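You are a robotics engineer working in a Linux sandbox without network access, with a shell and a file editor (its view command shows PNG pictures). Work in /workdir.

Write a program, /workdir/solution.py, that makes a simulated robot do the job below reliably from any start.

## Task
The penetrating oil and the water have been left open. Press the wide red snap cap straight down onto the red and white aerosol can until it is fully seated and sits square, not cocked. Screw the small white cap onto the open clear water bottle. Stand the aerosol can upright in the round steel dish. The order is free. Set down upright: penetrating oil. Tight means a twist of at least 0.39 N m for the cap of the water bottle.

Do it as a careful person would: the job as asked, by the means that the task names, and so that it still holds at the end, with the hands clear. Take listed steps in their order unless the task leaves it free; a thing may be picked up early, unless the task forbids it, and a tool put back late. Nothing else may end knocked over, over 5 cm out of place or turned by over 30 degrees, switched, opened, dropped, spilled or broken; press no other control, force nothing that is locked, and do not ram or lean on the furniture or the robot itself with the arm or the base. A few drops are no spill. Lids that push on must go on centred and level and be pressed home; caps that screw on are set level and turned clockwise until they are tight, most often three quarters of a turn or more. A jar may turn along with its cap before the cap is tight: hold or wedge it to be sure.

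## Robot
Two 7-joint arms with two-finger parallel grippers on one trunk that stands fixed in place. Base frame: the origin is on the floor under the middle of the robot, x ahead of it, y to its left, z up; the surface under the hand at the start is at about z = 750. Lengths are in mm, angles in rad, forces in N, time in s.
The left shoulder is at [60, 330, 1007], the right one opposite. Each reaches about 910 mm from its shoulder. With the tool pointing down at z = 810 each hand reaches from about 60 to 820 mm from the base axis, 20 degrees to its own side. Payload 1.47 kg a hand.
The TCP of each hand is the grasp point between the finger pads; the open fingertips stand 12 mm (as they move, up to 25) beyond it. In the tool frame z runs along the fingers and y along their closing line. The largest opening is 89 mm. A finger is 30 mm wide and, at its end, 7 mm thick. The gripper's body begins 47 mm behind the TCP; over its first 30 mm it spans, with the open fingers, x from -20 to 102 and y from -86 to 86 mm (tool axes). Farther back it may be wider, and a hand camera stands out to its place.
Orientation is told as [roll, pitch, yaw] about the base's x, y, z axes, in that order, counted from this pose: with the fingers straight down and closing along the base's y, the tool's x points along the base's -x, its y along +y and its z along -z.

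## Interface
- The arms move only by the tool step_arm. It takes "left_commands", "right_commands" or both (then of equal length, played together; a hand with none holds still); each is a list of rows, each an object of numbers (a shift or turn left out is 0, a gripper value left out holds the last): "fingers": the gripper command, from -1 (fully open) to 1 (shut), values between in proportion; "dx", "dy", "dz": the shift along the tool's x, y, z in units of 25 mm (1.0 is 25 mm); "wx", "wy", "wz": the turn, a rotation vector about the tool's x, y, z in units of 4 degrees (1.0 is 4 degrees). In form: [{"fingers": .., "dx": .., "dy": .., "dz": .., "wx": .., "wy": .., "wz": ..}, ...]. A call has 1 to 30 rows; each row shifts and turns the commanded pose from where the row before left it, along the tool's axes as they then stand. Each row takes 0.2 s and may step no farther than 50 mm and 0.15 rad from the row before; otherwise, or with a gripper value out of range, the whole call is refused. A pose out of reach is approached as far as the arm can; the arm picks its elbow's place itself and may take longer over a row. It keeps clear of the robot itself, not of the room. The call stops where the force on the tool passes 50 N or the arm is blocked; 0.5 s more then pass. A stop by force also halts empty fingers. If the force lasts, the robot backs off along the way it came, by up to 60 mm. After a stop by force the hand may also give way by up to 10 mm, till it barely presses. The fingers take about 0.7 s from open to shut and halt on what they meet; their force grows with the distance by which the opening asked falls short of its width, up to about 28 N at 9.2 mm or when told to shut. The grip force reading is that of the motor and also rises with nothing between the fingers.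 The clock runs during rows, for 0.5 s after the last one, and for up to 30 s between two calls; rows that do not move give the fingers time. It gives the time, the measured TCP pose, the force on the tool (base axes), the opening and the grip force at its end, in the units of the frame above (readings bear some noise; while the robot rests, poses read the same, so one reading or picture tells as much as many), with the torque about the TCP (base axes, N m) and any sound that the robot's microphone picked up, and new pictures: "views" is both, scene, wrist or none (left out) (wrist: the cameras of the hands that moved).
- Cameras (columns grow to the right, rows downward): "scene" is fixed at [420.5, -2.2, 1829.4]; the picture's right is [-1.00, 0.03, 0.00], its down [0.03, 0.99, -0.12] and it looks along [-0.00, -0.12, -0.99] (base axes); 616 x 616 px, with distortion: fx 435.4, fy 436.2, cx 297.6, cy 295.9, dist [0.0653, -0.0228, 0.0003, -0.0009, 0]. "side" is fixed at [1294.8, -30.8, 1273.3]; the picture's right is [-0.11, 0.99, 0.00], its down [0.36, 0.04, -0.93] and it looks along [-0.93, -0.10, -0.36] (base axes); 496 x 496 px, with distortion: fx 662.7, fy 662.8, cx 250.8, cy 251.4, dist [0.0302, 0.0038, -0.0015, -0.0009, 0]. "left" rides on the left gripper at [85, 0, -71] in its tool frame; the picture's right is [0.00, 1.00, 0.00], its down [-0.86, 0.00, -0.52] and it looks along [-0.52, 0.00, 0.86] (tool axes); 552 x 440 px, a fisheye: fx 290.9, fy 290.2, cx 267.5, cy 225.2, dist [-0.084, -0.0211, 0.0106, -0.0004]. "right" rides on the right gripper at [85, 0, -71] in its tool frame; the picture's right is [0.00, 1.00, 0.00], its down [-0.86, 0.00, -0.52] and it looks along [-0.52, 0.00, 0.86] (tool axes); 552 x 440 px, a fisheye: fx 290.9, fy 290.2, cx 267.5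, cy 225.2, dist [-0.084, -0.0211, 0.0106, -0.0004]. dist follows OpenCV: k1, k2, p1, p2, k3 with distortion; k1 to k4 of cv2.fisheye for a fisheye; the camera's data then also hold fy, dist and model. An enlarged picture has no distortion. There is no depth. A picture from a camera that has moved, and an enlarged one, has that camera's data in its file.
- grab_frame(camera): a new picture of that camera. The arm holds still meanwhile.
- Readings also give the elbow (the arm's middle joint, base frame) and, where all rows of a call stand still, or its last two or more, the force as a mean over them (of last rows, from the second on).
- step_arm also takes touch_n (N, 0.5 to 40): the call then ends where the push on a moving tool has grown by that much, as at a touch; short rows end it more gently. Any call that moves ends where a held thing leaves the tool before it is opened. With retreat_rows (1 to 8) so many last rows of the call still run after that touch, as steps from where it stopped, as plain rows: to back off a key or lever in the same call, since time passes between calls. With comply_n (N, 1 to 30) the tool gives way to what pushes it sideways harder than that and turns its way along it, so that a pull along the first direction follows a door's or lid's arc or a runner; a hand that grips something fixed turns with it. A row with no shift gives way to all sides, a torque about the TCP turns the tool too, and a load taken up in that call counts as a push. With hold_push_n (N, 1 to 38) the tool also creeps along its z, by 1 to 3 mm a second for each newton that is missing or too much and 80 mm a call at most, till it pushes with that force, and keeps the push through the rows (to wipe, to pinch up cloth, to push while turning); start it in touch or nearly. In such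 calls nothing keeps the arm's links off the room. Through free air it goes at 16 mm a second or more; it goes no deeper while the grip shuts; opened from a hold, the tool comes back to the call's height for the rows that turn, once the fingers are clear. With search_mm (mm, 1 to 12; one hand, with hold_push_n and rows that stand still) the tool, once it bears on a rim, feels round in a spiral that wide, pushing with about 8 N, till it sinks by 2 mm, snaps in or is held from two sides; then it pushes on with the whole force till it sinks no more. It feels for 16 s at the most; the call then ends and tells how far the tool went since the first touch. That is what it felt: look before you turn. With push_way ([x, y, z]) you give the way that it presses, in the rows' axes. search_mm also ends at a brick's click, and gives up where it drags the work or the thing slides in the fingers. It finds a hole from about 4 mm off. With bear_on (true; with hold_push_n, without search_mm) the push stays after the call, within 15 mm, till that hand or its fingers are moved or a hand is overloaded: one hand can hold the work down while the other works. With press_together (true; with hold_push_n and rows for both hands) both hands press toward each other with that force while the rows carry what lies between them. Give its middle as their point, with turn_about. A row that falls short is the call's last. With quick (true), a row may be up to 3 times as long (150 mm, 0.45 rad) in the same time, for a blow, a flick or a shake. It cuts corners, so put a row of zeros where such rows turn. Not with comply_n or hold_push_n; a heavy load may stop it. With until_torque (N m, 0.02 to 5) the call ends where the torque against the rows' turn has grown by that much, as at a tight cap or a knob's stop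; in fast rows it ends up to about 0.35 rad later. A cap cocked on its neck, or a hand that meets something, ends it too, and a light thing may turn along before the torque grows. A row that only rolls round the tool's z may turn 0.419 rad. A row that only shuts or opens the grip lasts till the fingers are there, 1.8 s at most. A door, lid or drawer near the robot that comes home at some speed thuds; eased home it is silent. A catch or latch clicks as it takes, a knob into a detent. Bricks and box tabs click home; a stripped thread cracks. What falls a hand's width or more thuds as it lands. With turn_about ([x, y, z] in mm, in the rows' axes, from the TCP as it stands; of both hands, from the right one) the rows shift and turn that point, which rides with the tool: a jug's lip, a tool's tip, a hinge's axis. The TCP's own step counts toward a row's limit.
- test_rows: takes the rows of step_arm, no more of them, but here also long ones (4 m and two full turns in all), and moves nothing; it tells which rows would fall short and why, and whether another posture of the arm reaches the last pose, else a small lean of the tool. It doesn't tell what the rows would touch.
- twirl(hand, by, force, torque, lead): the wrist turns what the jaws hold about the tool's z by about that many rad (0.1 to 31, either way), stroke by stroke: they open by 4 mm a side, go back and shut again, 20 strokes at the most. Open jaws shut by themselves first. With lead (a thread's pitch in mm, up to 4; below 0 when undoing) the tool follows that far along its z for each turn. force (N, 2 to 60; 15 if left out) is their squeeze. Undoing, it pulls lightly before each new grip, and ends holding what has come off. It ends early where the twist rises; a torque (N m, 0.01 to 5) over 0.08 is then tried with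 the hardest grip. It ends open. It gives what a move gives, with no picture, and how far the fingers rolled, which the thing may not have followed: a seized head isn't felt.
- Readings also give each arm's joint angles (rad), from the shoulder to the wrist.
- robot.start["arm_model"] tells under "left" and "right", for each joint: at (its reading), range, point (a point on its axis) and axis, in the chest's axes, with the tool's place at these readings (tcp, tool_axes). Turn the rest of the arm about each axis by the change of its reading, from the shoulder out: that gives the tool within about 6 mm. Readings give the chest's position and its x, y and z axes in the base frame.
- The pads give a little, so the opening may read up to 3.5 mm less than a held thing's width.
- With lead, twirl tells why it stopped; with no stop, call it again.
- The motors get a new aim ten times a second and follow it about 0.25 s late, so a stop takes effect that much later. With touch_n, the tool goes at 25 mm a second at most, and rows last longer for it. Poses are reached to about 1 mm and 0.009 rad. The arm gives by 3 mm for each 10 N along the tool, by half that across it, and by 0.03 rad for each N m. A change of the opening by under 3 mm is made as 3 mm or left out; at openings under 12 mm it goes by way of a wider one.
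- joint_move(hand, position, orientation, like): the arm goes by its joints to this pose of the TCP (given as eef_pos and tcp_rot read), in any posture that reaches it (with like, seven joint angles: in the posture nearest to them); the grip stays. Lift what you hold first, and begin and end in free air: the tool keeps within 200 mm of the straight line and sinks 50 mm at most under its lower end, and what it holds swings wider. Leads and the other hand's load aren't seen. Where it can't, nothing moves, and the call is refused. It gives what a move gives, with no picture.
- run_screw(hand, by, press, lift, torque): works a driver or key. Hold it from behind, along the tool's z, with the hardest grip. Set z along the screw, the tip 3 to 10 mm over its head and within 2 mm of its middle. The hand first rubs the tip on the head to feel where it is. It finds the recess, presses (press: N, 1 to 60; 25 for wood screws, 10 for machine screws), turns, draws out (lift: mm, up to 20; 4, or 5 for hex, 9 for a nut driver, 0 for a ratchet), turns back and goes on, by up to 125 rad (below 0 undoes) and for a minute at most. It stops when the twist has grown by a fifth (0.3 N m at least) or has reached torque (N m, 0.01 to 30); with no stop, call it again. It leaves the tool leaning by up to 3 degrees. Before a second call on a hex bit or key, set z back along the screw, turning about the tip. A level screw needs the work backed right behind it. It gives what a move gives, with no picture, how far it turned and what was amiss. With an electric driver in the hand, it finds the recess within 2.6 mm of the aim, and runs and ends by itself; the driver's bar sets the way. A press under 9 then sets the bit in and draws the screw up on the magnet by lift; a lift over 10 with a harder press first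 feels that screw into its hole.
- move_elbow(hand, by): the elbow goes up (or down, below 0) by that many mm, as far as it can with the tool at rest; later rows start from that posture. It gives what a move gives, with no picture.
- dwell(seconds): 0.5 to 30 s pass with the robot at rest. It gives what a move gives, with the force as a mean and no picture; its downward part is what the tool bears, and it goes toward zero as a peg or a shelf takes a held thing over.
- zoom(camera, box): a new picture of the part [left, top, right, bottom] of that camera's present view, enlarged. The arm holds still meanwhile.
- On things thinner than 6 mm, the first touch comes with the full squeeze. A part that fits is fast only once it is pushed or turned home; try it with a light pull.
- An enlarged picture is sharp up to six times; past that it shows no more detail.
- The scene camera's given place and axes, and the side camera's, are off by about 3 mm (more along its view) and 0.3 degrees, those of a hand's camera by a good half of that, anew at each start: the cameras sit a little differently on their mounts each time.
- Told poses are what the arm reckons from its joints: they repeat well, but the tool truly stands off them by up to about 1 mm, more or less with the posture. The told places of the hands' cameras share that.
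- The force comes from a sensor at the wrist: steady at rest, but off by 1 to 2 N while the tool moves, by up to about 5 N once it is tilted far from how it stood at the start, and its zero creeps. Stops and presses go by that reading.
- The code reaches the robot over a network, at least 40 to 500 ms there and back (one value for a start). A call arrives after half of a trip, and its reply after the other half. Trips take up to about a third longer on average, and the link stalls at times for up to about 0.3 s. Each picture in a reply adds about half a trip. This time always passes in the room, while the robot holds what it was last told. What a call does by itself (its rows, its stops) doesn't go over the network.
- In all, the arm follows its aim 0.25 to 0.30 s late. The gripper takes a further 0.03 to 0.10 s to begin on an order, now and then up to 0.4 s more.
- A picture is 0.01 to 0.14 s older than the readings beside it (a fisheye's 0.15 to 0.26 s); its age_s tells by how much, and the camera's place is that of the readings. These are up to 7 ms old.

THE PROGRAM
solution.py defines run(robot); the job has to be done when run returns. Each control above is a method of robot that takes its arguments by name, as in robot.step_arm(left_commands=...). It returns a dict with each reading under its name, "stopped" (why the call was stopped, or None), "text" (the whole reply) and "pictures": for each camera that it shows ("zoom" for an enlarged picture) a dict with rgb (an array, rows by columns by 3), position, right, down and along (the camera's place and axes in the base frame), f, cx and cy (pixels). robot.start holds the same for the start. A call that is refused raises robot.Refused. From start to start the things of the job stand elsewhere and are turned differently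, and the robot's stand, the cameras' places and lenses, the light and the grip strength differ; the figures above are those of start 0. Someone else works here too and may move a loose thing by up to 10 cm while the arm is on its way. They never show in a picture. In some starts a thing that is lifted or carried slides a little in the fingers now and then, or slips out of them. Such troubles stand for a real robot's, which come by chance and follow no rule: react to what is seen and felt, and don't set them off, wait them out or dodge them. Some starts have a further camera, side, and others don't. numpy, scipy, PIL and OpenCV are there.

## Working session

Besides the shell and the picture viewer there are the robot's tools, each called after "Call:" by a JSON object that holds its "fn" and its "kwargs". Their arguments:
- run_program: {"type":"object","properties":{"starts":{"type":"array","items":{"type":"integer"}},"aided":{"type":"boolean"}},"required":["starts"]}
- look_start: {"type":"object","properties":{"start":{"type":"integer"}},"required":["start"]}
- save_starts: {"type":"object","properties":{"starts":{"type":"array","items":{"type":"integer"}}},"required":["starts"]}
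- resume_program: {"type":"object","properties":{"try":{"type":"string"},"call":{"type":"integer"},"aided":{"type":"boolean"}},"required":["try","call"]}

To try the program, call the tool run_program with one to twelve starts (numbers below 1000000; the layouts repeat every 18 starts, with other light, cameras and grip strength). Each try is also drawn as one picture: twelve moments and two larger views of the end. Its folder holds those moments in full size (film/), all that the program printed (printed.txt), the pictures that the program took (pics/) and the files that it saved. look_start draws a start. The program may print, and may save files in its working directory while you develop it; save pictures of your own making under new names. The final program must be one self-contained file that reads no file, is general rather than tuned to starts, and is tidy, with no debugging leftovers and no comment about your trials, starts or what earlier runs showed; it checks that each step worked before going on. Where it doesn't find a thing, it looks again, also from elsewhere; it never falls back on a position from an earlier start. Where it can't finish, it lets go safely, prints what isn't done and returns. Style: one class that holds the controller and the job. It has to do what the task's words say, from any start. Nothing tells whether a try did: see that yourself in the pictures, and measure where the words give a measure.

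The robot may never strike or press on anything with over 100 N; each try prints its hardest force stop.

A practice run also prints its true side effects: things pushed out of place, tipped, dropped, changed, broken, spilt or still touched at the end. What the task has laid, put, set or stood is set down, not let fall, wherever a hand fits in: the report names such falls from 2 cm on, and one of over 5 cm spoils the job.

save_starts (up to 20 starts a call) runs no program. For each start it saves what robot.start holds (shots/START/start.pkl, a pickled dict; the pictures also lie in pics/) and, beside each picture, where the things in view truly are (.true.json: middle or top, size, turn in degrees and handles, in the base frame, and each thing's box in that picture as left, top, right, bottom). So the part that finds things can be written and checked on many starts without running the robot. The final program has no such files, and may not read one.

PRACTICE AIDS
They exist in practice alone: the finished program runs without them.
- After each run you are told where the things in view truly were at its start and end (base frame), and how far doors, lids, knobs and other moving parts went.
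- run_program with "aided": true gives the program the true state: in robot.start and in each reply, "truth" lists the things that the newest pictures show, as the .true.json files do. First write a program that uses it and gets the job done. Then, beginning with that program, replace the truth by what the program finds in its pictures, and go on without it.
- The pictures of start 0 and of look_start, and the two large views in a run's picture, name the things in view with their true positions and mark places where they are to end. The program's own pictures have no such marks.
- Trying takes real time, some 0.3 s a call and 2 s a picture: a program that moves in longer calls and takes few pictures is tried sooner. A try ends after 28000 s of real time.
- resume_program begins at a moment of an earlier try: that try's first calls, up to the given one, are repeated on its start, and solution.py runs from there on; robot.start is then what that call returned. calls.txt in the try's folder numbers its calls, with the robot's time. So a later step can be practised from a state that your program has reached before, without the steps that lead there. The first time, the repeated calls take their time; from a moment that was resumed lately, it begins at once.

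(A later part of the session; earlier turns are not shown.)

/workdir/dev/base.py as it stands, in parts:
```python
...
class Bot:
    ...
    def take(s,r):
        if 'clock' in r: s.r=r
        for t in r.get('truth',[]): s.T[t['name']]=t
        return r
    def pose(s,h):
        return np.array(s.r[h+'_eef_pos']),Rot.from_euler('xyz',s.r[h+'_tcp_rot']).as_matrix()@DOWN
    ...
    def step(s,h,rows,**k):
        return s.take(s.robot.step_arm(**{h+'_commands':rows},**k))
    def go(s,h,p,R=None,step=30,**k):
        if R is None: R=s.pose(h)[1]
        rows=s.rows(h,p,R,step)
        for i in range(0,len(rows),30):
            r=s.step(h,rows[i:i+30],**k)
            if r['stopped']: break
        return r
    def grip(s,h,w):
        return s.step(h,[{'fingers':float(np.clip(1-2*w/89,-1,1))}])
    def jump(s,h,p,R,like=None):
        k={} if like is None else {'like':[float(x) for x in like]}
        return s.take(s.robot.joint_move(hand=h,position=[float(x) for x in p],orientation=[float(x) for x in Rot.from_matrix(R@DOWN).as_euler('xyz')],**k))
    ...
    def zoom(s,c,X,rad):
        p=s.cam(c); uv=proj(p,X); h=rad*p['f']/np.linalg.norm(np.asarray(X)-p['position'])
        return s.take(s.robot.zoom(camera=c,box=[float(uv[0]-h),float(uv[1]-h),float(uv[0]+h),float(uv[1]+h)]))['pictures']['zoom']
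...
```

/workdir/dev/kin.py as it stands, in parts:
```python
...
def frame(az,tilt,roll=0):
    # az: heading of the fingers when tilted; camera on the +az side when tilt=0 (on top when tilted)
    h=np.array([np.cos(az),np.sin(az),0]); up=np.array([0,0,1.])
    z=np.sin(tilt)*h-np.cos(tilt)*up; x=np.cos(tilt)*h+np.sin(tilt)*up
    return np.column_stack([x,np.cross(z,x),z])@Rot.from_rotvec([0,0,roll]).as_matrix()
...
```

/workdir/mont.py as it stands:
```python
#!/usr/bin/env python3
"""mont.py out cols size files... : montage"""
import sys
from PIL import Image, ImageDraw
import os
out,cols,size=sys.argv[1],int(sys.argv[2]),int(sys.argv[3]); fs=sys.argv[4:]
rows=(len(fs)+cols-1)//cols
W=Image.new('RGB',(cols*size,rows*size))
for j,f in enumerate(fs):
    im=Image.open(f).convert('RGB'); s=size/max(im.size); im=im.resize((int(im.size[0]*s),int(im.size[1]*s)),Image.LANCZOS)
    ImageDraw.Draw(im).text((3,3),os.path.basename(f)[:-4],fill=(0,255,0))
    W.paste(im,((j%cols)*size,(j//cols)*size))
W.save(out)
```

```bash
cd /workdir; d=$(ls -d runs/* | tail -1); head -14 $d/printed.txt | cut -c1-220;  ./mont.py /tmp/m.png 5 360 $(ls $d/pics/*.png | grep -v 000_)
```

```text
down [731.8, -63.6, 860.1] F [0.3, 0.1, -0.9] w 88.7 can [732.0, -64.0, 831.0] 0 in [-20.62   0.16  20.54]  {}
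grip [732.4, -64.2, 860.2] F [0.3, -0.6, -0.4] w 65.2 can [732.0, -63.0, 831.0] 0 in [-20.69  -1.47  20.59]  {}
up [732.5, -63.7, 930.3] F [0.4, 0.3, -0.5] w 15.6 can [733.0, -62.0, 831.0] 0 in [-69.52  -1.22  70.92] stopped in row 3 (ri {}
over [584.4, -114.2, 930.4] F [0.4, 0.6, -0.5] w 0.0 can [644.0, -128.0, 783.0] 90 in [-84.37  54.21 124.15] stopped in row 6 (ri {}
[-1.03  0.52  1.36  2.36 -0.15  0.03 -0.6 ]
Traceback (most recent call last):
  File "solution.py", line 19, in run
    b.step(h,b.rows(h,np.r_[D,862],R,4),touch_n=4); log('touch'); b.tell(DISH)
    ~~~~~~^^^^^^^^^^^^^^^^^^^^^^^^^^^^^^^^^^^^^^^^
  File "/workdir/dev/base.py", line 43, in step
```

View /tmp/m.png

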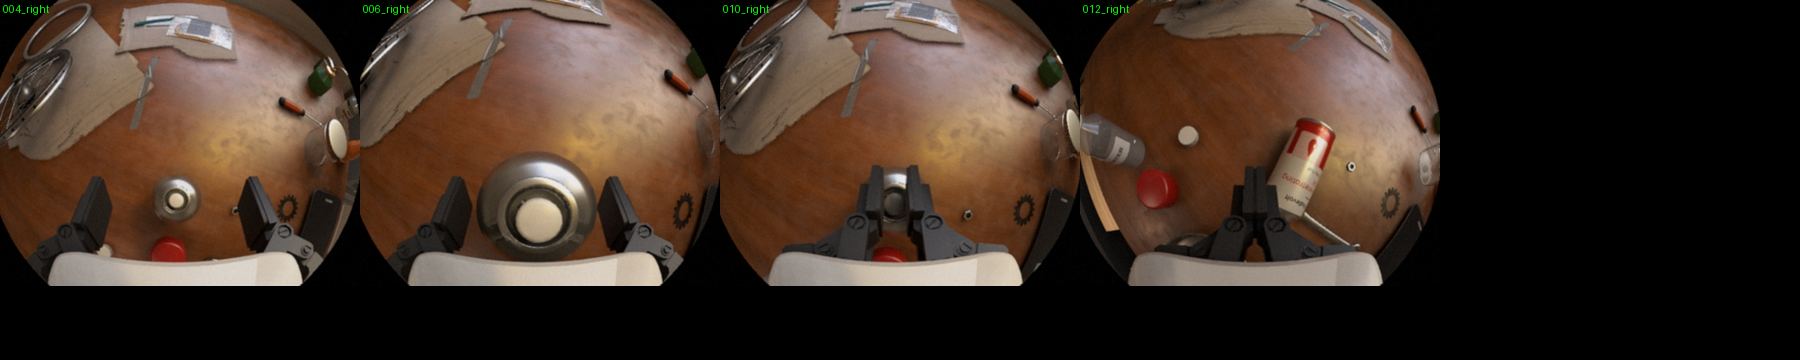

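```bash
cd /workdir
cat > solution.py <<'EOF'
import sys; sys.path.insert(0,'/workdir/dev')
from plan import *
CAN='penetrating oil can'; LID='lid'; DISH='steel parts dish'; CAP='cap of the water bottle'
def run(robot):
    b=Bot(robot); h='right'; f=open('log.txt','w')
    last={}
    def log(tag,n):
        r=b.r; t=b.T[n]; x,R=b.pose(h); rel=R.T@(t['centre']-x)
        ch=n in last and np.linalg.norm(rel-last[n])>2.2
        if ch or r['stopped'] or tag=='grip':
            print(r['clock'],tag,n[:5],'z',r[h+'_eef_pos'][2],'w',r[h+'_width'],r[h+'_finger_force'],t['centre'],t['tilt'],'in',rel,(r['stopped'] or ''),{k:v for k,v in r.items() if k not in('text','truth','pictures','stopped','clock') and not k.startswith(('left_','right_','chest','stopped')) and 'joints allow' not in k},file=f,flush=True)
            last[n]=rel
        return r['stopped']
    b.go('left',[330,330,1150])
    for n,z,az,tilt,q0,w in((CAP,777.5,-25,0,[0.6,0,0,1.5,0,1.5,0.5],50),(LID,778,-40,0,[0.6,0,0,1.5,0,1.5,0.5],89),(CAN,858,20,50,[0.4,0.3,0,1.3,0,0.3,0],89)):
      for k in range(2):
        if b.T[n]['tilt']>20: break
        C=np.array(b.T[n]['centre'][:2]); R=frame(np.radians(az),np.radians(tilt))
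        if k==0: b.jump(h,np.r_[C,1000],R,b.arm[h].ik(np.r_[C,1000],R,q0))
        b.grip(h,w)
        for zz in (980,940,900):
            b.go(h,np.r_[C,zz],R)
            C2=np.array(b.T[n]['centre'][:2])
            if np.linalg.norm(C2-C)>3: print('MOVED',n,zz,C,C2,file=f); b.go(h,np.r_[C,1000],R); C=C2; b.go(h,np.r_[C,1000],R)
        b.go(h,np.r_[C,z],R); b.grip(h,0); last.pop(n,0); log('grip',n)
        v=np.array([30,-30]) if n==CAN else np.array([-60,0])
        for i,(d,dz) in enumerate(((0,10),(0,30),(0,60),(1,60),(0,60),(1,60),(0,60),(0,20))):
            b.go(h,np.r_[C+d*v,z+dz],R)
            if log('mv%d'%i,n): break
        else:
            b.step(h,[{'dx':-0.12*np.sin(np.radians(tilt)),'dz':0.12*np.cos(np.radians(tilt))}]*10,touch_n=3)
        b.grip(h,89 if n!=CAP else 60)
        b.go(h,np.r_[b.pose(h)[0][:2],1000],R)
        print('  end',n[:5],b.T[n]['centre'],b.T[n]['tilt'],file=f)
EOF
```

```text
(no output)
```

Call:
{"fn": "run_program", "kwargs": {"starts": [5,23,41,59,77,95], "aided": true}}

```text
start 5: the program ran to its end; ended at 155 s after 102 calls; force stops 0; side effects: none; picture: runs/011_start5/film.png
truly, at the start (base frame, mm): penetrating oil can middle [732.0, -64.0, 831.0], turned 156.0 degrees; bottle of water middle [448.0, 85.0, 844.0], turned -24.0 degrees; nipple dish top [441.0, -163.0, 764.0], turned 27.0 degrees; steel parts dish middle [441.0, -163.0, 771.0], turned 27.0 degrees; lid middle [620.0, -90.0, 773.0], turned -90.0 degrees; spanner middle [635.0, -250.0, 754.0], turned -78.0 degrees; cap of the water bottle middle [560.0, 30.0, 758.0], turned -90.0 degrees
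truly, at the end (base frame, mm): penetrating oil can middle [731.0, -61.0, 831.0], turned 156.0 degrees; bottle of water middle [448.0, 85.0, 844.0], turned -24.0 degrees; nipple dish top [441.0, -163.0, 764.0], turned 27.0 degrees; lid middle [587.0, -78.0, 773.0], turned -96.0 degrees; axle nut middle [740.0, -185.0, 754.0], turned -90.0 degrees; cap of the water bottle middle [560.0, 32.0, 758.0], turned -90.0 degrees; spanner middle [635.0, -250.0, 754.0], turned -78.0 degrees; strip of grey tape middle [927.0, 79.0, 752.0], turned -90.0 degrees; spoke nipple middle [780.0, 268.0, 863.0], turned 40.0 degrees; oily sprocket middle [775.0, -320.0, 751.0], turned -90.0 degrees; spoke nipple middle [748.0, 281.0, 870.0], turned 22.0 degrees; spoke nipple middle [719.0, 300.0, 875.0], turned 34.0 degrees; steel parts dish middle [441.0, -163.0, 771.0], turned 27.0 degrees; spoke nipple middle [694.0, 326.0, 878.0], turned 31.0 degrees; jar lid middle [945.0, -380.0, 849.0], turned -90.0 degrees; spoke 9 anticlockwise of the valve hole middle [778.0, 334.0, 836.0], turned to 0.0 degrees (shut 0.0, open 25.0)
truly, parts that move: spoke 8 anticlockwise of the valve hole turns from 0 (shut) to 25 (open) degrees: 0 at the start, 0 to 0 on the way, 0 at the end; spoke 6 anticlockwise of the valve hole turns from 0 (shut) to 25 (open) degrees: -0 at the start, -0 to -0 on the way, -0 at the end; spoke 7 anticlockwise of the valve hole turns from 0 (shut) to 25 (open) degrees: 0 at the start, 0 to 0 on the way, 0 at the end; spoke 9 anticlockwise of the valve hole turns from 0 (shut) to 25 (open) degrees: 0 at the start, 0 to 0 on the way, 0 at the end; kitchen scale tare button slides from 0 (shut) to 2 (open) mm: -0 at the start, -0 to -0 on the way, -0 at the end

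start 23: the program ran to its end; ended at 138 s after 106 calls; force stops 0; side effects: none; picture: runs/011_start23/film.png
truly, at the start (base frame, mm): penetrating oil can middle [732.0, -64.0, 831.0], turned 156.0 degrees; bottle of water middle [448.0, 85.0, 844.0], turned -24.0 degrees; nipple dish top [441.0, -163.0, 764.0], turned 27.0 degrees; steel parts dish middle [441.0, -163.0, 771.0], turned 27.0 degrees; lid middle [620.0, -90.0, 773.0], turned -90.0 degrees; spanner middle [635.0, -250.0, 754.0], turned -78.0 degrees; cap of the water bottle middle [560.0, 30.0, 758.0], turned -90.0 degrees; axle nut middle [740.0, -185.0, 754.0], turned -90.0 degrees
truly, at the end (base frame, mm): penetrating oil can middle [734.0, -63.0, 831.0], turned 156.0 degrees; bottle of water middle [448.0, 85.0, 844.0], turned -24.0 degrees; nipple dish top [441.0, -163.0, 764.0], turned 27.0 degrees; lid middle [620.0, -88.0, 773.0], turned -91.0 degrees; axle nut middle [740.0, -185.0, 754.0], turned -90.0 degrees; cap of the water bottle middle [561.0, 30.0, 758.0], turned -90.0 degrees; spanner middle [635.0, -250.0, 754.0], turned -78.0 degrees; strip of grey tape middle [927.0, 79.0, 752.0], turned -90.0 degrees; oily sprocket middle [775.0, -320.0, 751.0], turned -90.0 degrees; spoke nipple middle [748.0, 281.0, 870.0], turned 22.0 degrees; spoke nipple middle [719.0, 300.0, 875.0], turned 34.0 degrees; steel parts dish middle [441.0, -163.0, 771.0], turned 27.0 degrees; jar lid middle [945.0, -380.0, 849.0], turned -90.0 degrees; spoke 9 anticlockwise of the valve hole middle [778.0, 334.0, 836.0], turned to 0.0 degrees (shut 0.0, open 25.0); flat screwdriver middle [1020.0, -315.0, 762.0], turned -90.0 degrees; glass jar middle [945.0, -380.0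, 801.0], turned -90.0 degrees
truly, parts that move: spoke 8 anticlockwise of the valve hole turns from 0 (shut) to 25 (open) degrees: 0 at the start, 0 to 0 on the way, 0 at the end; spoke 6 anticlockwise of the valve hole turns from 0 (shut) to 25 (open) degrees: -0 at the start, -0 to -0 on the way, -0 at the end; spoke 7 anticlockwise of the valve hole turns from 0 (shut) to 25 (open) degrees: 0 at the start, 0 to 0 on the way, 0 at the end; spoke 9 anticlockwise of the valve hole turns from 0 (shut) to 25 (open) degrees: 0 at the start, 0 to 0 on the way, 0 at the end; spoke 5 anticlockwise of the valve hole turns from 0 (shut) to 25 (open) degrees: 0 at the start, 0 to 0 on the way, 0 at the end; spoke 10 anticlockwise of the valve hole turns from 0 (shut) to 25 (open) degrees: 0 at the start, 0 to 0 on the way, 0 at the end; spoke 3 anticlockwise of the valve hole turns from 0 (shut) to 25 (open) degrees: -0 at the start, -0 to -0 on the way, -0 at the end; kitchen scale tare button slides from 0 (shut) to 2 (open) mm: -0 at the start, -0 to -0 on the way, -0 at the end

start 41: the program ran to its end; ended at 142 s after 102 calls; force stops 0; side effects: none; picture: runs/011_start41/film.png
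truly, at the start (base frame, mm): penetrating oil can middle [732.0, -64.0, 831.0], turned 156.0 degrees; bottle of water middle [448.0, 85.0, 844.0], turned -24.0 degrees; nipple dish top [441.0, -163.0, 764.0], turned 27.0 degrees; steel parts dish middle [441.0, -163.0, 771.0], turned 27.0 degrees; cap of the water bottle middle [560.0, 30.0, 758.0], turned -90.0 degrees; lid middle [620.0, -90.0, 773.0], turned -90.0 degrees
truly, at the end (base frame, mm): penetrating oil can middle [770.0, -90.0, 831.0], turned 171.0 degrees; bottle of water middle [448.0, 85.0, 844.0], turned -24.0 degrees; nipple dish top [441.0, -163.0, 764.0], turned 27.0 degrees; axle nut middle [740.0, -185.0, 754.0], turned -90.0 degrees; lid middle [620.0, -90.0, 773.0], turned -96.0 degrees; spanner middle [635.0, -250.0, 754.0], turned -78.0 degrees; strip of grey tape middle [927.0, 79.0, 752.0], turned -90.0 degrees; oily sprocket middle [775.0, -320.0, 751.0], turned -90.0 degrees; cap of the water bottle middle [561.0, 31.0, 758.0], turned -90.0 degrees; jar lid middle [945.0, -380.0, 849.0], turned -90.0 degrees; flat screwdriver middle [1020.0, -315.0, 762.0], turned -90.0 degrees; glass jar middle [945.0, -380.0, 801.0], turned -90.0 degrees; steel parts dish middle [441.0, -163.0, 771.0], turned 27.0 degrees; spoke nipple middle [663.0, 390.0, 876.0], turned 37.0 degrees; degreaser spray trigger middle [959.0, -481.0, 930.0], turned to -0.0 degrees (shut 0.0, open 20.0); spoke nipple middle [658.0, 424.0, 870.0], turned 27.0 degrees
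truly, parts that move: spoke 8 anticlockwise of the valve hole turns from 0 (shut) to 25 (open) degrees: 0 at the start, 0 to 0 on the way, 0 at the end; spoke 6 anticlockwise of the valve hole turns from 0 (shut) to 25 (open) degrees: -0 at the start, -0 to -0 on the way, -0 at the end; spoke 7 anticlockwise of the valve hole turns from 0 (shut) to 25 (open) degrees: 0 at the start, 0 to 0 on the way, 0 at the end; spoke 9 anticlockwise of the valve hole turns from 0 (shut) to 25 (open) degrees: 0 at the start, 0 to 0 on the way, 0 at the end; spoke 5 anticlockwise of the valve hole turns from 0 (shut) to 25 (open) degrees: 0 at the start, 0 to 0 on the way, 0 at the end; spoke 10 anticlockwise of the valve hole turns from 0 (shut) to 25 (open) degrees: 0 at the start, 0 to 0 on the way, 0 at the end; spoke 3 anticlockwise of the valve hole turns from 0 (shut) to 25 (open) degrees: -0 at the start, -0 to -0 on the way, -0 at the end; spoke 4 anticlockwise of the valve hole turns from 0 (shut) to 25 (open) degrees: -0 at the start, -0 to -0 on the way, -0 at the end

start 59: the program ran to its end; ended at 137 s after 106 calls; force stops 0; side effects: none; picture: runs/011_start59/film.png
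truly, at the start (base frame, mm): penetrating oil can middle [732.0, -64.0, 831.0], turned 156.0 degrees; bottle of water middle [448.0, 85.0, 844.0], turned -24.0 degrees; nipple dish top [441.0, -163.0, 764.0], turned 27.0 degrees; steel parts dish middle [441.0, -163.0, 771.0], turned 27.0 degrees; lid middle [620.0, -90.0, 773.0], turned -90.0 degrees; spanner middle [635.0, -250.0, 754.0], turned -78.0 degrees; cap of the water bottle middle [560.0, 30.0, 758.0], turned -90.0 degrees
truly, at the end (base frame, mm): penetrating oil can middle [731.0, -66.0, 831.0], turned 155.0 degrees; bottle of water middle [448.0, 85.0, 844.0], turned -24.0 degrees; nipple dish top [441.0, -163.0, 764.0], turned 27.0 degrees; lid middle [619.0, -89.0, 773.0], turned -91.0 degrees; axle nut middle [740.0, -185.0, 754.0], turned -90.0 degrees; cap of the water bottle middle [560.0, 31.0, 758.0], turned -90.0 degrees; spanner middle [635.0, -250.0, 754.0], turned -78.0 degrees; strip of grey tape middle [927.0, 79.0, 752.0], turned -90.0 degrees; oily sprocket middle [775.0, -320.0, 751.0], turned -90.0 degrees; steel parts dish middle [441.0, -163.0, 771.0], turned 27.0 degrees; jar lid middle [945.0, -380.0, 849.0], turned -90.0 degrees; flat screwdriver middle [1020.0, -315.0, 762.0], turned -90.0 degrees; glass jar middle [945.0, -380.0, 801.0], turned -90.0 degrees; spoke 9 anticlockwise of the valve hole middle [778.0, 334.0, 836.0], turned to 0.0 degrees (shut 0.0, open 25.0); spoke 10 anticlockwise of the valve hole middle [828.0, 333.0, 850.0], turned to 0.0 degrees (shut 0.0, open 25.0); spoke 8 anticlockwise of the valve hole middle [769.0, 349.0, 868.0], turned to 0.0 degrees (shut 0.0, open 25.0)
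truly, parts that move: spoke 8 anticlockwise of the valve hole turns from 0 (shut) to 25 (open) degrees: 0 at the start, 0 to 0 on the way, 0 at the end; spoke 9 anticlockwise of the valve hole turns from 0 (shut) to 25 (open) degrees: 0 at the start, 0 to 0 on the way, 0 at the end; spoke 10 anticlockwise of the valve hole turns from 0 (shut) to 25 (open) degrees: 0 at the start, 0 to 0 on the way, 0 at the end; spoke 4 anticlockwise of the valve hole turns from 0 (shut) to 25 (open) degrees: -0 at the start, -0 to -0 on the way, -0 at the end; spoke 12 anticlockwise of the valve hole turns from 0 (shut) to 25 (open) degrees: 0 at the start, 0 to 0 on the way, 0 at the end; spoke 2 anticlockwise of the valve hole turns from 0 (shut) to 25 (open) degrees: -0 at the start, -0 to -0 on the way, -0 at the end; kitchen scale tare button slides from 0 (shut) to 2 (open) mm: -0 at the start, -0 to -0 on the way, -0 at the end; degreaser spray trigger turns from 0 (shut) to 20 (open) degrees: -0 at the start, -0 to -0 on the way, -0 at the end

start 77: the program ran to its end; ended at 110 s after 65 calls; force stops 0; side effects: lubricant tipped; picture: runs/011_start77/film.png
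truly, at the start (base frame, mm): penetrating oil can middle [732.0, -64.0, 831.0], turned 156.0 degrees; bottle of water middle [448.0, 85.0, 844.0], turned -24.0 degrees; nipple dish top [441.0, -163.0, 764.0], turned 27.0 degrees; steel parts dish middle [441.0, -163.0, 771.0], turned 27.0 degrees; lid middle [620.0, -90.0, 773.0], turned -90.0 degrees; cap of the water bottle middle [560.0, 30.0, 758.0], turned -90.0 degrees; spanner middle [635.0, -250.0, 754.0], turned -78.0 degrees
truly, at the end (base frame, mm): penetrating oil can middle [703.0, -176.0, 783.0], turned 146.0 degrees; bottle of water middle [448.0, 85.0, 844.0], turned -24.0 degrees; nipple dish top [441.0, -163.0, 764.0], turned 27.0 degrees; axle nut middle [740.0, -185.0, 754.0], turned -90.0 degrees; spanner middle [635.0, -250.0, 754.0], turned -78.0 degrees; lid middle [538.0, -23.0, 773.0], turned -165.0 degrees; cap of the water bottle middle [561.0, 30.0, 758.0], turned -89.0 degrees; oily sprocket middle [775.0, -320.0, 751.0], turned -90.0 degrees; strip of grey tape middle [927.0, 79.0, 752.0], turned -90.0 degrees; jar lid middle [945.0, -380.0, 849.0], turned -90.0 degrees; glass jar middle [945.0, -380.0, 801.0], turned -90.0 degrees; flat screwdriver middle [1020.0, -315.0, 762.0], turned -90.0 degrees; steel parts dish middle [441.0, -163.0, 771.0], turned 27.0 degrees; degreaser spray trigger middle [959.0, -481.0, 930.0], turned to -0.0 degrees (shut 0.0, open 20.0); spoke nipple middle [658.0, 424.0, 870.0], turned 27.0 degrees; kitchen scale middle [730.0, -470.0, 759.0], turned -90.0 degrees
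truly, parts that move: spoke 8 anticlockwise of the valve hole turns from 0 (shut) to 25 (open) degrees: 0 at the start, 0 to 0 on the way, 0 at the end; spoke 7 anticlockwise of the valve hole turns from 0 (shut) to 25 (open) degrees: 0 at the start, 0 to 0 on the way, 0 at the end; spoke 9 anticlockwise of the valve hole turns from 0 (shut) to 25 (open) degrees: 0 at the start, 0 to 0 on the way, 0 at the end; spoke 10 anticlockwise of the valve hole turns from 0 (shut) to 25 (open) degrees: 0 at the start, 0 to 0 on the way, 0 at the end; spoke 4 anticlockwise of the valve hole turns from 0 (shut) to 25 (open) degrees: -0 at the start, -0 to -0 on the way, -0 at the end; spoke 12 anticlockwise of the valve hole turns from 0 (shut) to 25 (open) degrees: 0 at the start, 0 to 0 on the way, 0 at the end; spoke 11 anticlockwise of the valve hole turns from 0 (shut) to 25 (open) degrees: 0 at the start, 0 to 0 on the way, 0 at the end; kitchen scale tare button slides from 0 (shut) to 2 (open) mm: -0 at the start, -0 to -0 on the way, -0 at the end

start 95: the program ran to its end; ended at 179 s after 106 calls; force stops 0; side effects: none; picture: runs/011_start95/film.png
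truly, at the start (base frame, mm): penetrating oil can middle [732.0, -64.0, 831.0], turned 156.0 degrees; bottle of water middle [448.0, 85.0, 844.0], turned -24.0 degrees; nipple dish top [441.0, -163.0, 764.0], turned 27.0 degrees; steel parts dish middle [441.0, -163.0, 771.0], turned 27.0 degrees; cap of the water bottle middle [560.0, 30.0, 758.0], turned -90.0 degrees; spoke 6 anticlockwise of the valve hole middle [756.0, 359.0, 867.0], turned to -0.0 degrees (shut 0.0, open 25.0); spoke 5 anticlockwise of the valve hole middle [724.0, 392.0, 842.0], turned to 0.0 degrees (shut 0.0, open 25.0); spoke 4 anticlockwise of the valve hole middle [728.0, 417.0, 867.0], turned to -0.0 degrees (shut 0.0, open 25.0); spoke 8 anticlockwise of the valve hole middle [769.0, 349.0, 868.0], turned to 0.0 degrees (shut 0.0, open 25.0); spoke 3 anticlockwise of the valve hole middle [721.0, 408.0, 842.0], turned to -0.0 degrees (shut 0.0, open 25.0); spoke 7 anticlockwise of the valve hole middle [765.0, 342.0, 842.0], turned to 0.0 degrees (shut 0.0, open 25.0); spoke 2 anticlockwise of the valve hole middle [727.0, 433.0, 862.0], turned to -0.0 degrees (shut 0.0, open 25.0)
truly, at the end (base frame, mm): penetrating oil can middle [733.0, -61.0, 831.0], turned 156.0 degrees; bottle of water middle [448.0, 85.0, 844.0], turned -24.0 degrees; nipple dish top [441.0, -163.0, 764.0], turned 27.0 degrees; lid middle [618.0, -91.0, 773.0], turned -91.0 degrees; axle nut middle [740.0, -185.0, 754.0], turned -90.0 degrees; cap of the water bottle middle [560.0, 29.0, 758.0], turned -90.0 degrees; spanner middle [635.0, -250.0, 754.0], turned -78.0 degrees; strip of grey tape middle [927.0, 79.0, 752.0], turned -90.0 degrees; oily sprocket middle [775.0, -320.0, 751.0], turned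 -90.0 degrees; steel parts dish middle [441.0, -163.0, 771.0], turned 27.0 degrees; jar lid middle [945.0, -380.0, 849.0], turned -90.0 degrees; spoke 9 anticlockwise of the valve hole middle [778.0, 334.0, 836.0], turned to 0.0 degrees (shut 0.0, open 25.0); spoke 10 anticlockwise of the valve hole middle [828.0, 333.0, 850.0], turned to 0.0 degrees (shut 0.0, open 25.0); spoke 8 anticlockwise of the valve hole middle [769.0, 349.0, 868.0], turned to 0.0 degrees (shut 0.0, open 25.0); spoke 7 anticlockwise of the valve hole middle [765.0, 342.0, 842.0], turned to 0.0 degrees (shut 0.0, open 25.0); flat screwdriver middle [1020.0, -315.0, 762.0], turned -90.0 degrees
truly, parts that move: spoke 6 anticlockwise of the valve hole turns from 0 (shut) to 25 (open) degrees: -0 at the start, -0 to -0 on the way, -0 at the end; spoke 5 anticlockwise of the valve hole turns from 0 (shut) to 25 (open) degrees: 0 at the start, 0 to 0 on the way, 0 at the end; spoke 4 anticlockwise of the valve hole turns from 0 (shut) to 25 (open) degrees: -0 at the start, -0 to -0 on the way, -0 at the end; spoke 8 anticlockwise of the valve hole turns from 0 (shut) to 25 (open) degrees: 0 at the start, 0 to 0 on the way, 0 at the end; spoke 3 anticlockwise of the valve hole turns from 0 (shut) to 25 (open) degrees: -0 at the start, -0 to -0 on the way, -0 at the end; spoke 7 anticlockwise of the valve hole turns from 0 (shut) to 25 (open) degrees: 0 at the start, 0 to 0 on the way, 0 at the end; spoke 2 anticlockwise of the valve hole turns from 0 (shut) to 25 (open) degrees: -0 at the start, -0 to -0 on the way, -0 at the end; spoke 9 anticlockwise of the valve hole turns from 0 (shut) to 25 (open) degrees: 0 at the start, 0 to 0 on the way, 0 at the end
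```

```bash
cd /workdir; for d in runs/011*; do echo $d; cut -c1-330 $d/log.txt | awk '!/grip|end/ || /MOVED/ {print; p=1; next} /end/ && p {print; p=0}' ; grep grip $d/log.txt | head -1; done
```

```text
runs/011_start23
13.5 grip cap o z 778.2 w 31.6 27.6 [560.0, 30.0, 758.0] 0 in [ 0.68  0.15 20.2 ]  {}
runs/011_start41
93.1 mv7 lid z 796.9 w 62.4 3.1 [620.0, -89.0, 773.0] 0 in [ 0.52 -0.46 23.9 ]  {}
  end lid [620.0, -90.0, 773.0] 0
111.8 mv3 penet z 921.6 w 65.5 0.1 [774.0, -103.0, 836.0] 4 in [-61.34  12.43  60.18]  {}
112.9 mv4 penet z 926.6 w 15.1 27.8 [772.0, -91.0, 834.0] 0 in [-65.6    1.51  66.21] stopped in row 1 (right hand): the held thing left the tool; the commanded pose is now the measured one {}
  end penet [772.0, -89.0, 831.0] 0
127.9 mv1 penet z 888.7 w 65.2 25.0 [770.0, -91.0, 849.0] 1 in [-32.09   0.67  23.51]  {}
  end penet [770.0, -90.0, 831.0] 0
14.3 grip cap o z 777.6 w 31.6 28.1 [560.0, 30.0, 758.0] 0 in [-0.05  0.13 19.6 ]  {}
runs/011_start5
73.9 mv4 lid z 836.9 w 27.6 3.6 [586.0, -78.0, 773.0] 0 in [-33.97  12.98  63.76] stopped in row 3 (right hand): the held thing left the tool; the commanded pose is now the measured one {}
  end lid [586.0, -78.0, 773.0] 0
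97.2 mv7 lid z 797.4 w 58.7 25.3 [587.0, -77.0, 797.0] 0 in [-1.01 -0.59  0.4 ]  {}
  end lid [587.0, -78.0, 773.0] 0
14.7 grip cap o z 778.2 w 31.5 27.7 [560.0, 31.0, 758.0] 0 in [-1.54 -0.53 20.19]  {}
runs/011_start59
13.7 grip cap o z 777.1 w 31.6 27.8 [560.0, 30.0, 758.0] 0 in [ 0.04  0.28 19.1 ]  {}
runs/011_start77
55.7 mv7 cap o z 797.4 w 31.5 27.6 [560.0, 31.0, 782.0] 0 in [-0.94 -0.18 15.4 ]  {}
  end cap o [561.0, 30.0, 758.0] 0
85.4 mv6 lid z 837.4 w 0.0 19.3 [534.0, -21.0, 776.0] 173 in [-111.22    3.42   61.4 ] stopped in row 3 (right hand): the held thing left the tool; the commanded pose is now the measured one {}
  end lid [538.0, -23.0, 773.0] 180
103.2 mv1 penet z 888.5 w 65.5 6.6 [737.0, -62.0, 831.0] 0 in [-40.93  -0.28  40.7 ]  {}
106.2 mv3 penet z 918.0 w 39.7 3.2 [700.0, -180.0, 784.0] 90 in [-159.28   59.05   18.42] stopped in row 2 (right hand): the held thing left the tool; the commanded pose is now the measured one {}
  end penet [703.0, -176.0, 783.0] 90
16.2 grip cap o z 776.3 w 31.5 28.3 [560.0, 29.0, 758.0] 0 in [ 0.9  -0.19 18.3 ]  {}
runs/011_start95
16.6 grip cap o z 778.3 w 31.6 28.0 [560.0, 29.0, 758.0] 0 in [ 0.25  0.77 20.3 ]  {}
```

```bash
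cd /workdir
cat > solution.py <<'EOF'
import sys; sys.path.insert(0,'/workdir/dev')
from plan import *
CAN='penetrating oil can'; LID='lid'; DISH='steel parts dish'
def run(robot):
    b=Bot(robot); h='right'; f=open('log.txt','w')
    def log(tag,n=LID):
        r=b.r; t=b.T[n]; x,R=b.pose(h)
        print(tag,r[h+'_eef_pos'],'F',r[h+'_ft_force'],'w',r[h+'_width'],t['centre'],t['tilt'],'in',R.T@(t['centre']-x),'can',b.T[CAN]['centre'][:2],b.T[CAN]['tilt'],(r['stopped'] or '')[:20],{k:v for k,v in r.items() if k not in('text','truth','pictures','stopped','clock') and not k.startswith(('left_','right_','chest','stopped')) and 'joints allow' not in k},file=f,flush=True)
    b.go('left',[330,400,1150])
    R=frame(np.radians(-30),0)
    b.jump(h,[690,-90,1000],R,[0.4,0.4,0,1.3,0,1.3,0.9]); b.take(robot.grab_frame(camera=h)); b.take(robot.grab_frame(camera='scene'))
    L=np.array(b.T[LID]['centre'][:2]); C=np.array(b.T[CAN]['centre'][:2])
    b.go(h,np.r_[L,900],R); b.go(h,np.r_[L,780],R)
    for w in (64,61,58,0): b.grip(h,w); log('grip %d'%w); print(b.r[h+'_finger_force'],file=f)
    b.take(robot.grab_frame(camera=h))
    b.go(h,np.r_[L,960],R); log('up')
    b.go(h,np.r_[C,960]-85*R[:,0],R); b.zoom(h,np.r_[C,890],45); b.take(robot.grab_frame(camera=h))
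    for off in (0,3,6):
        C=np.array(b.T[CAN]['centre'][:2])
        b.go(h,np.r_[C,950]+off*R[:,0],R); log('over %d'%off)
        b.step(h,[{'dz':0.12}]*20,touch_n=3); log('touch')
        b.step(h,[{'dz':0.08}]*2+[{}]*2); log('more')
        b.step(h,[{'dz':-0.5}]*4)
    C=np.array(b.T[CAN]['centre'][:2])
    b.go(h,np.r_[C,950],R); b.step(h,[{'dz':0.12}]*20,touch_n=3); log('touch'); b.zoom('side',np.r_[C,890],60)
    for i in range(14):
        b.step(h,[{'dz':0.1}]+[{}]*2); log('press')
        if b.r[h+'_ft_force'][2]>38: break
    b.zoom('side',np.r_[C,890],60)
EOF
```

```text
(no output)
```

Call:
{"fn": "run_program", "kwargs": {"starts": [22], "aided": true}}

```text
start 22: the program crashed; ended at 27 s after 14 calls; force stops 0; side effects: lubricant/cap is still touched; picture: runs/012_start22/film.png
truly, at the start (base frame, mm): penetrating oil can middle [589.0, -41.0, 831.0], turned -105.0 degrees; bottle of water middle [471.0, 49.0, 844.0], turned -47.0 degrees; nipple dish top [506.0, -216.0, 764.0], turned 109.0 degrees; steel parts dish middle [506.0, -216.0, 771.0], turned 109.0 degrees
truly, at the end (base frame, mm): penetrating oil can middle [589.0, -41.0, 831.0], turned -105.0 degrees; bottle of water middle [471.0, 49.0, 844.0], turned -47.0 degrees; nipple dish top [506.0, -216.0, 764.0], turned 109.0 degrees; lid middle [517.0, 2.0, 952.0], turned -90.0 degrees; cap of the water bottle middle [660.0, -20.0, 758.0], turned -90.0 degrees; steel parts dish middle [506.0, -216.0, 771.0], turned 109.0 degrees; spanner middle [735.0, -300.0, 754.0], turned -78.0 degrees
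truly, parts that move: spoke 8 anticlockwise of the valve hole turns from 0 (shut) to 25 (open) degrees: 0 at the start, 0 to 0 on the way, 0 at the end; kitchen scale tare button slides from 0 (shut) to 2 (open) mm: -0 at the start, -0 to -0 on the way, -0 at the end
Traceback (most recent call last):
  File "solution.py", line 17, in run
    b.go(h,np.r_[C,960]-85*R[:,0],R); b.zoom(h,np.r_[C,890],45); b.take(robot.grab_frame(camera=h))
                                      ~~~~~~^^^^^^^^^^^^^^^^^^^
  File "/workdir/dev/base.py", line 63, in zoom
    return s.take(s.robot.zoom(camera=c,box=[float(uv[0]-h),float(uv[1]-h),float(uv[0]+h),float(uv[1]+h)]))['pictures']['zoom']
                  ~~~~~~~~~~~~^^^^^^^^^^^^^^^^^^^^^^^^^^^^^^^^^^^^^^^^^^^^^^^^^^^^^^^^^^^^^^^^^^^^^^^^^^^^
Refused: -18.78260529115842 is not a number from 0 to 440
```

```bash
cd /workdir; d=$(ls -d runs/* | tail -1); cut -c1-200 $d/log.txt;  ./mont.py /tmp/m.png 5 340 $(ls $d/pics/*.png | grep -v 000_ | tail -5)
```

```text
grip 64 [719.9, -140.1, 780.3] F [0.2, 0.6, 1.4] w 64.7 [720.0, -140.0, 773.0] 0 in [ 0.04 -0.14  7.3 ] can [589.0, -41.0] 0  {}
1.6
grip 61 [719.8, -140.5, 780.5] F [-0.4, 0.1, 2.6] w 63.4 [720.0, -140.0, 773.0] 0 in [-0.08 -0.53  7.5 ] can [589.0, -41.0] 0  {}
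6.0
grip 58 [720.0, -140.6, 780.8] F [-0.7, -0.3, 3.1] w 62.0 [720.0, -141.0, 773.0] 0 in [0.2  0.35 7.8 ] can [589.0, -41.0] 0  {}
9.9
grip 0 [720.1, -140.5, 781.5] F [0.0, 0.1, 3.0] w 59.1 [720.0, -141.0, 773.0] 0 in [0.16 0.48 8.5 ] can [589.0, -41.0] 0  {}
25.1
up [719.1, -139.0, 958.6] F [0.3, 0.0, -0.1] w 58.7 [720.0, -139.0, 950.0] 0 in [ 0.78 -0.45  8.6 ] can [589.0, -41.0] 0  {}
```

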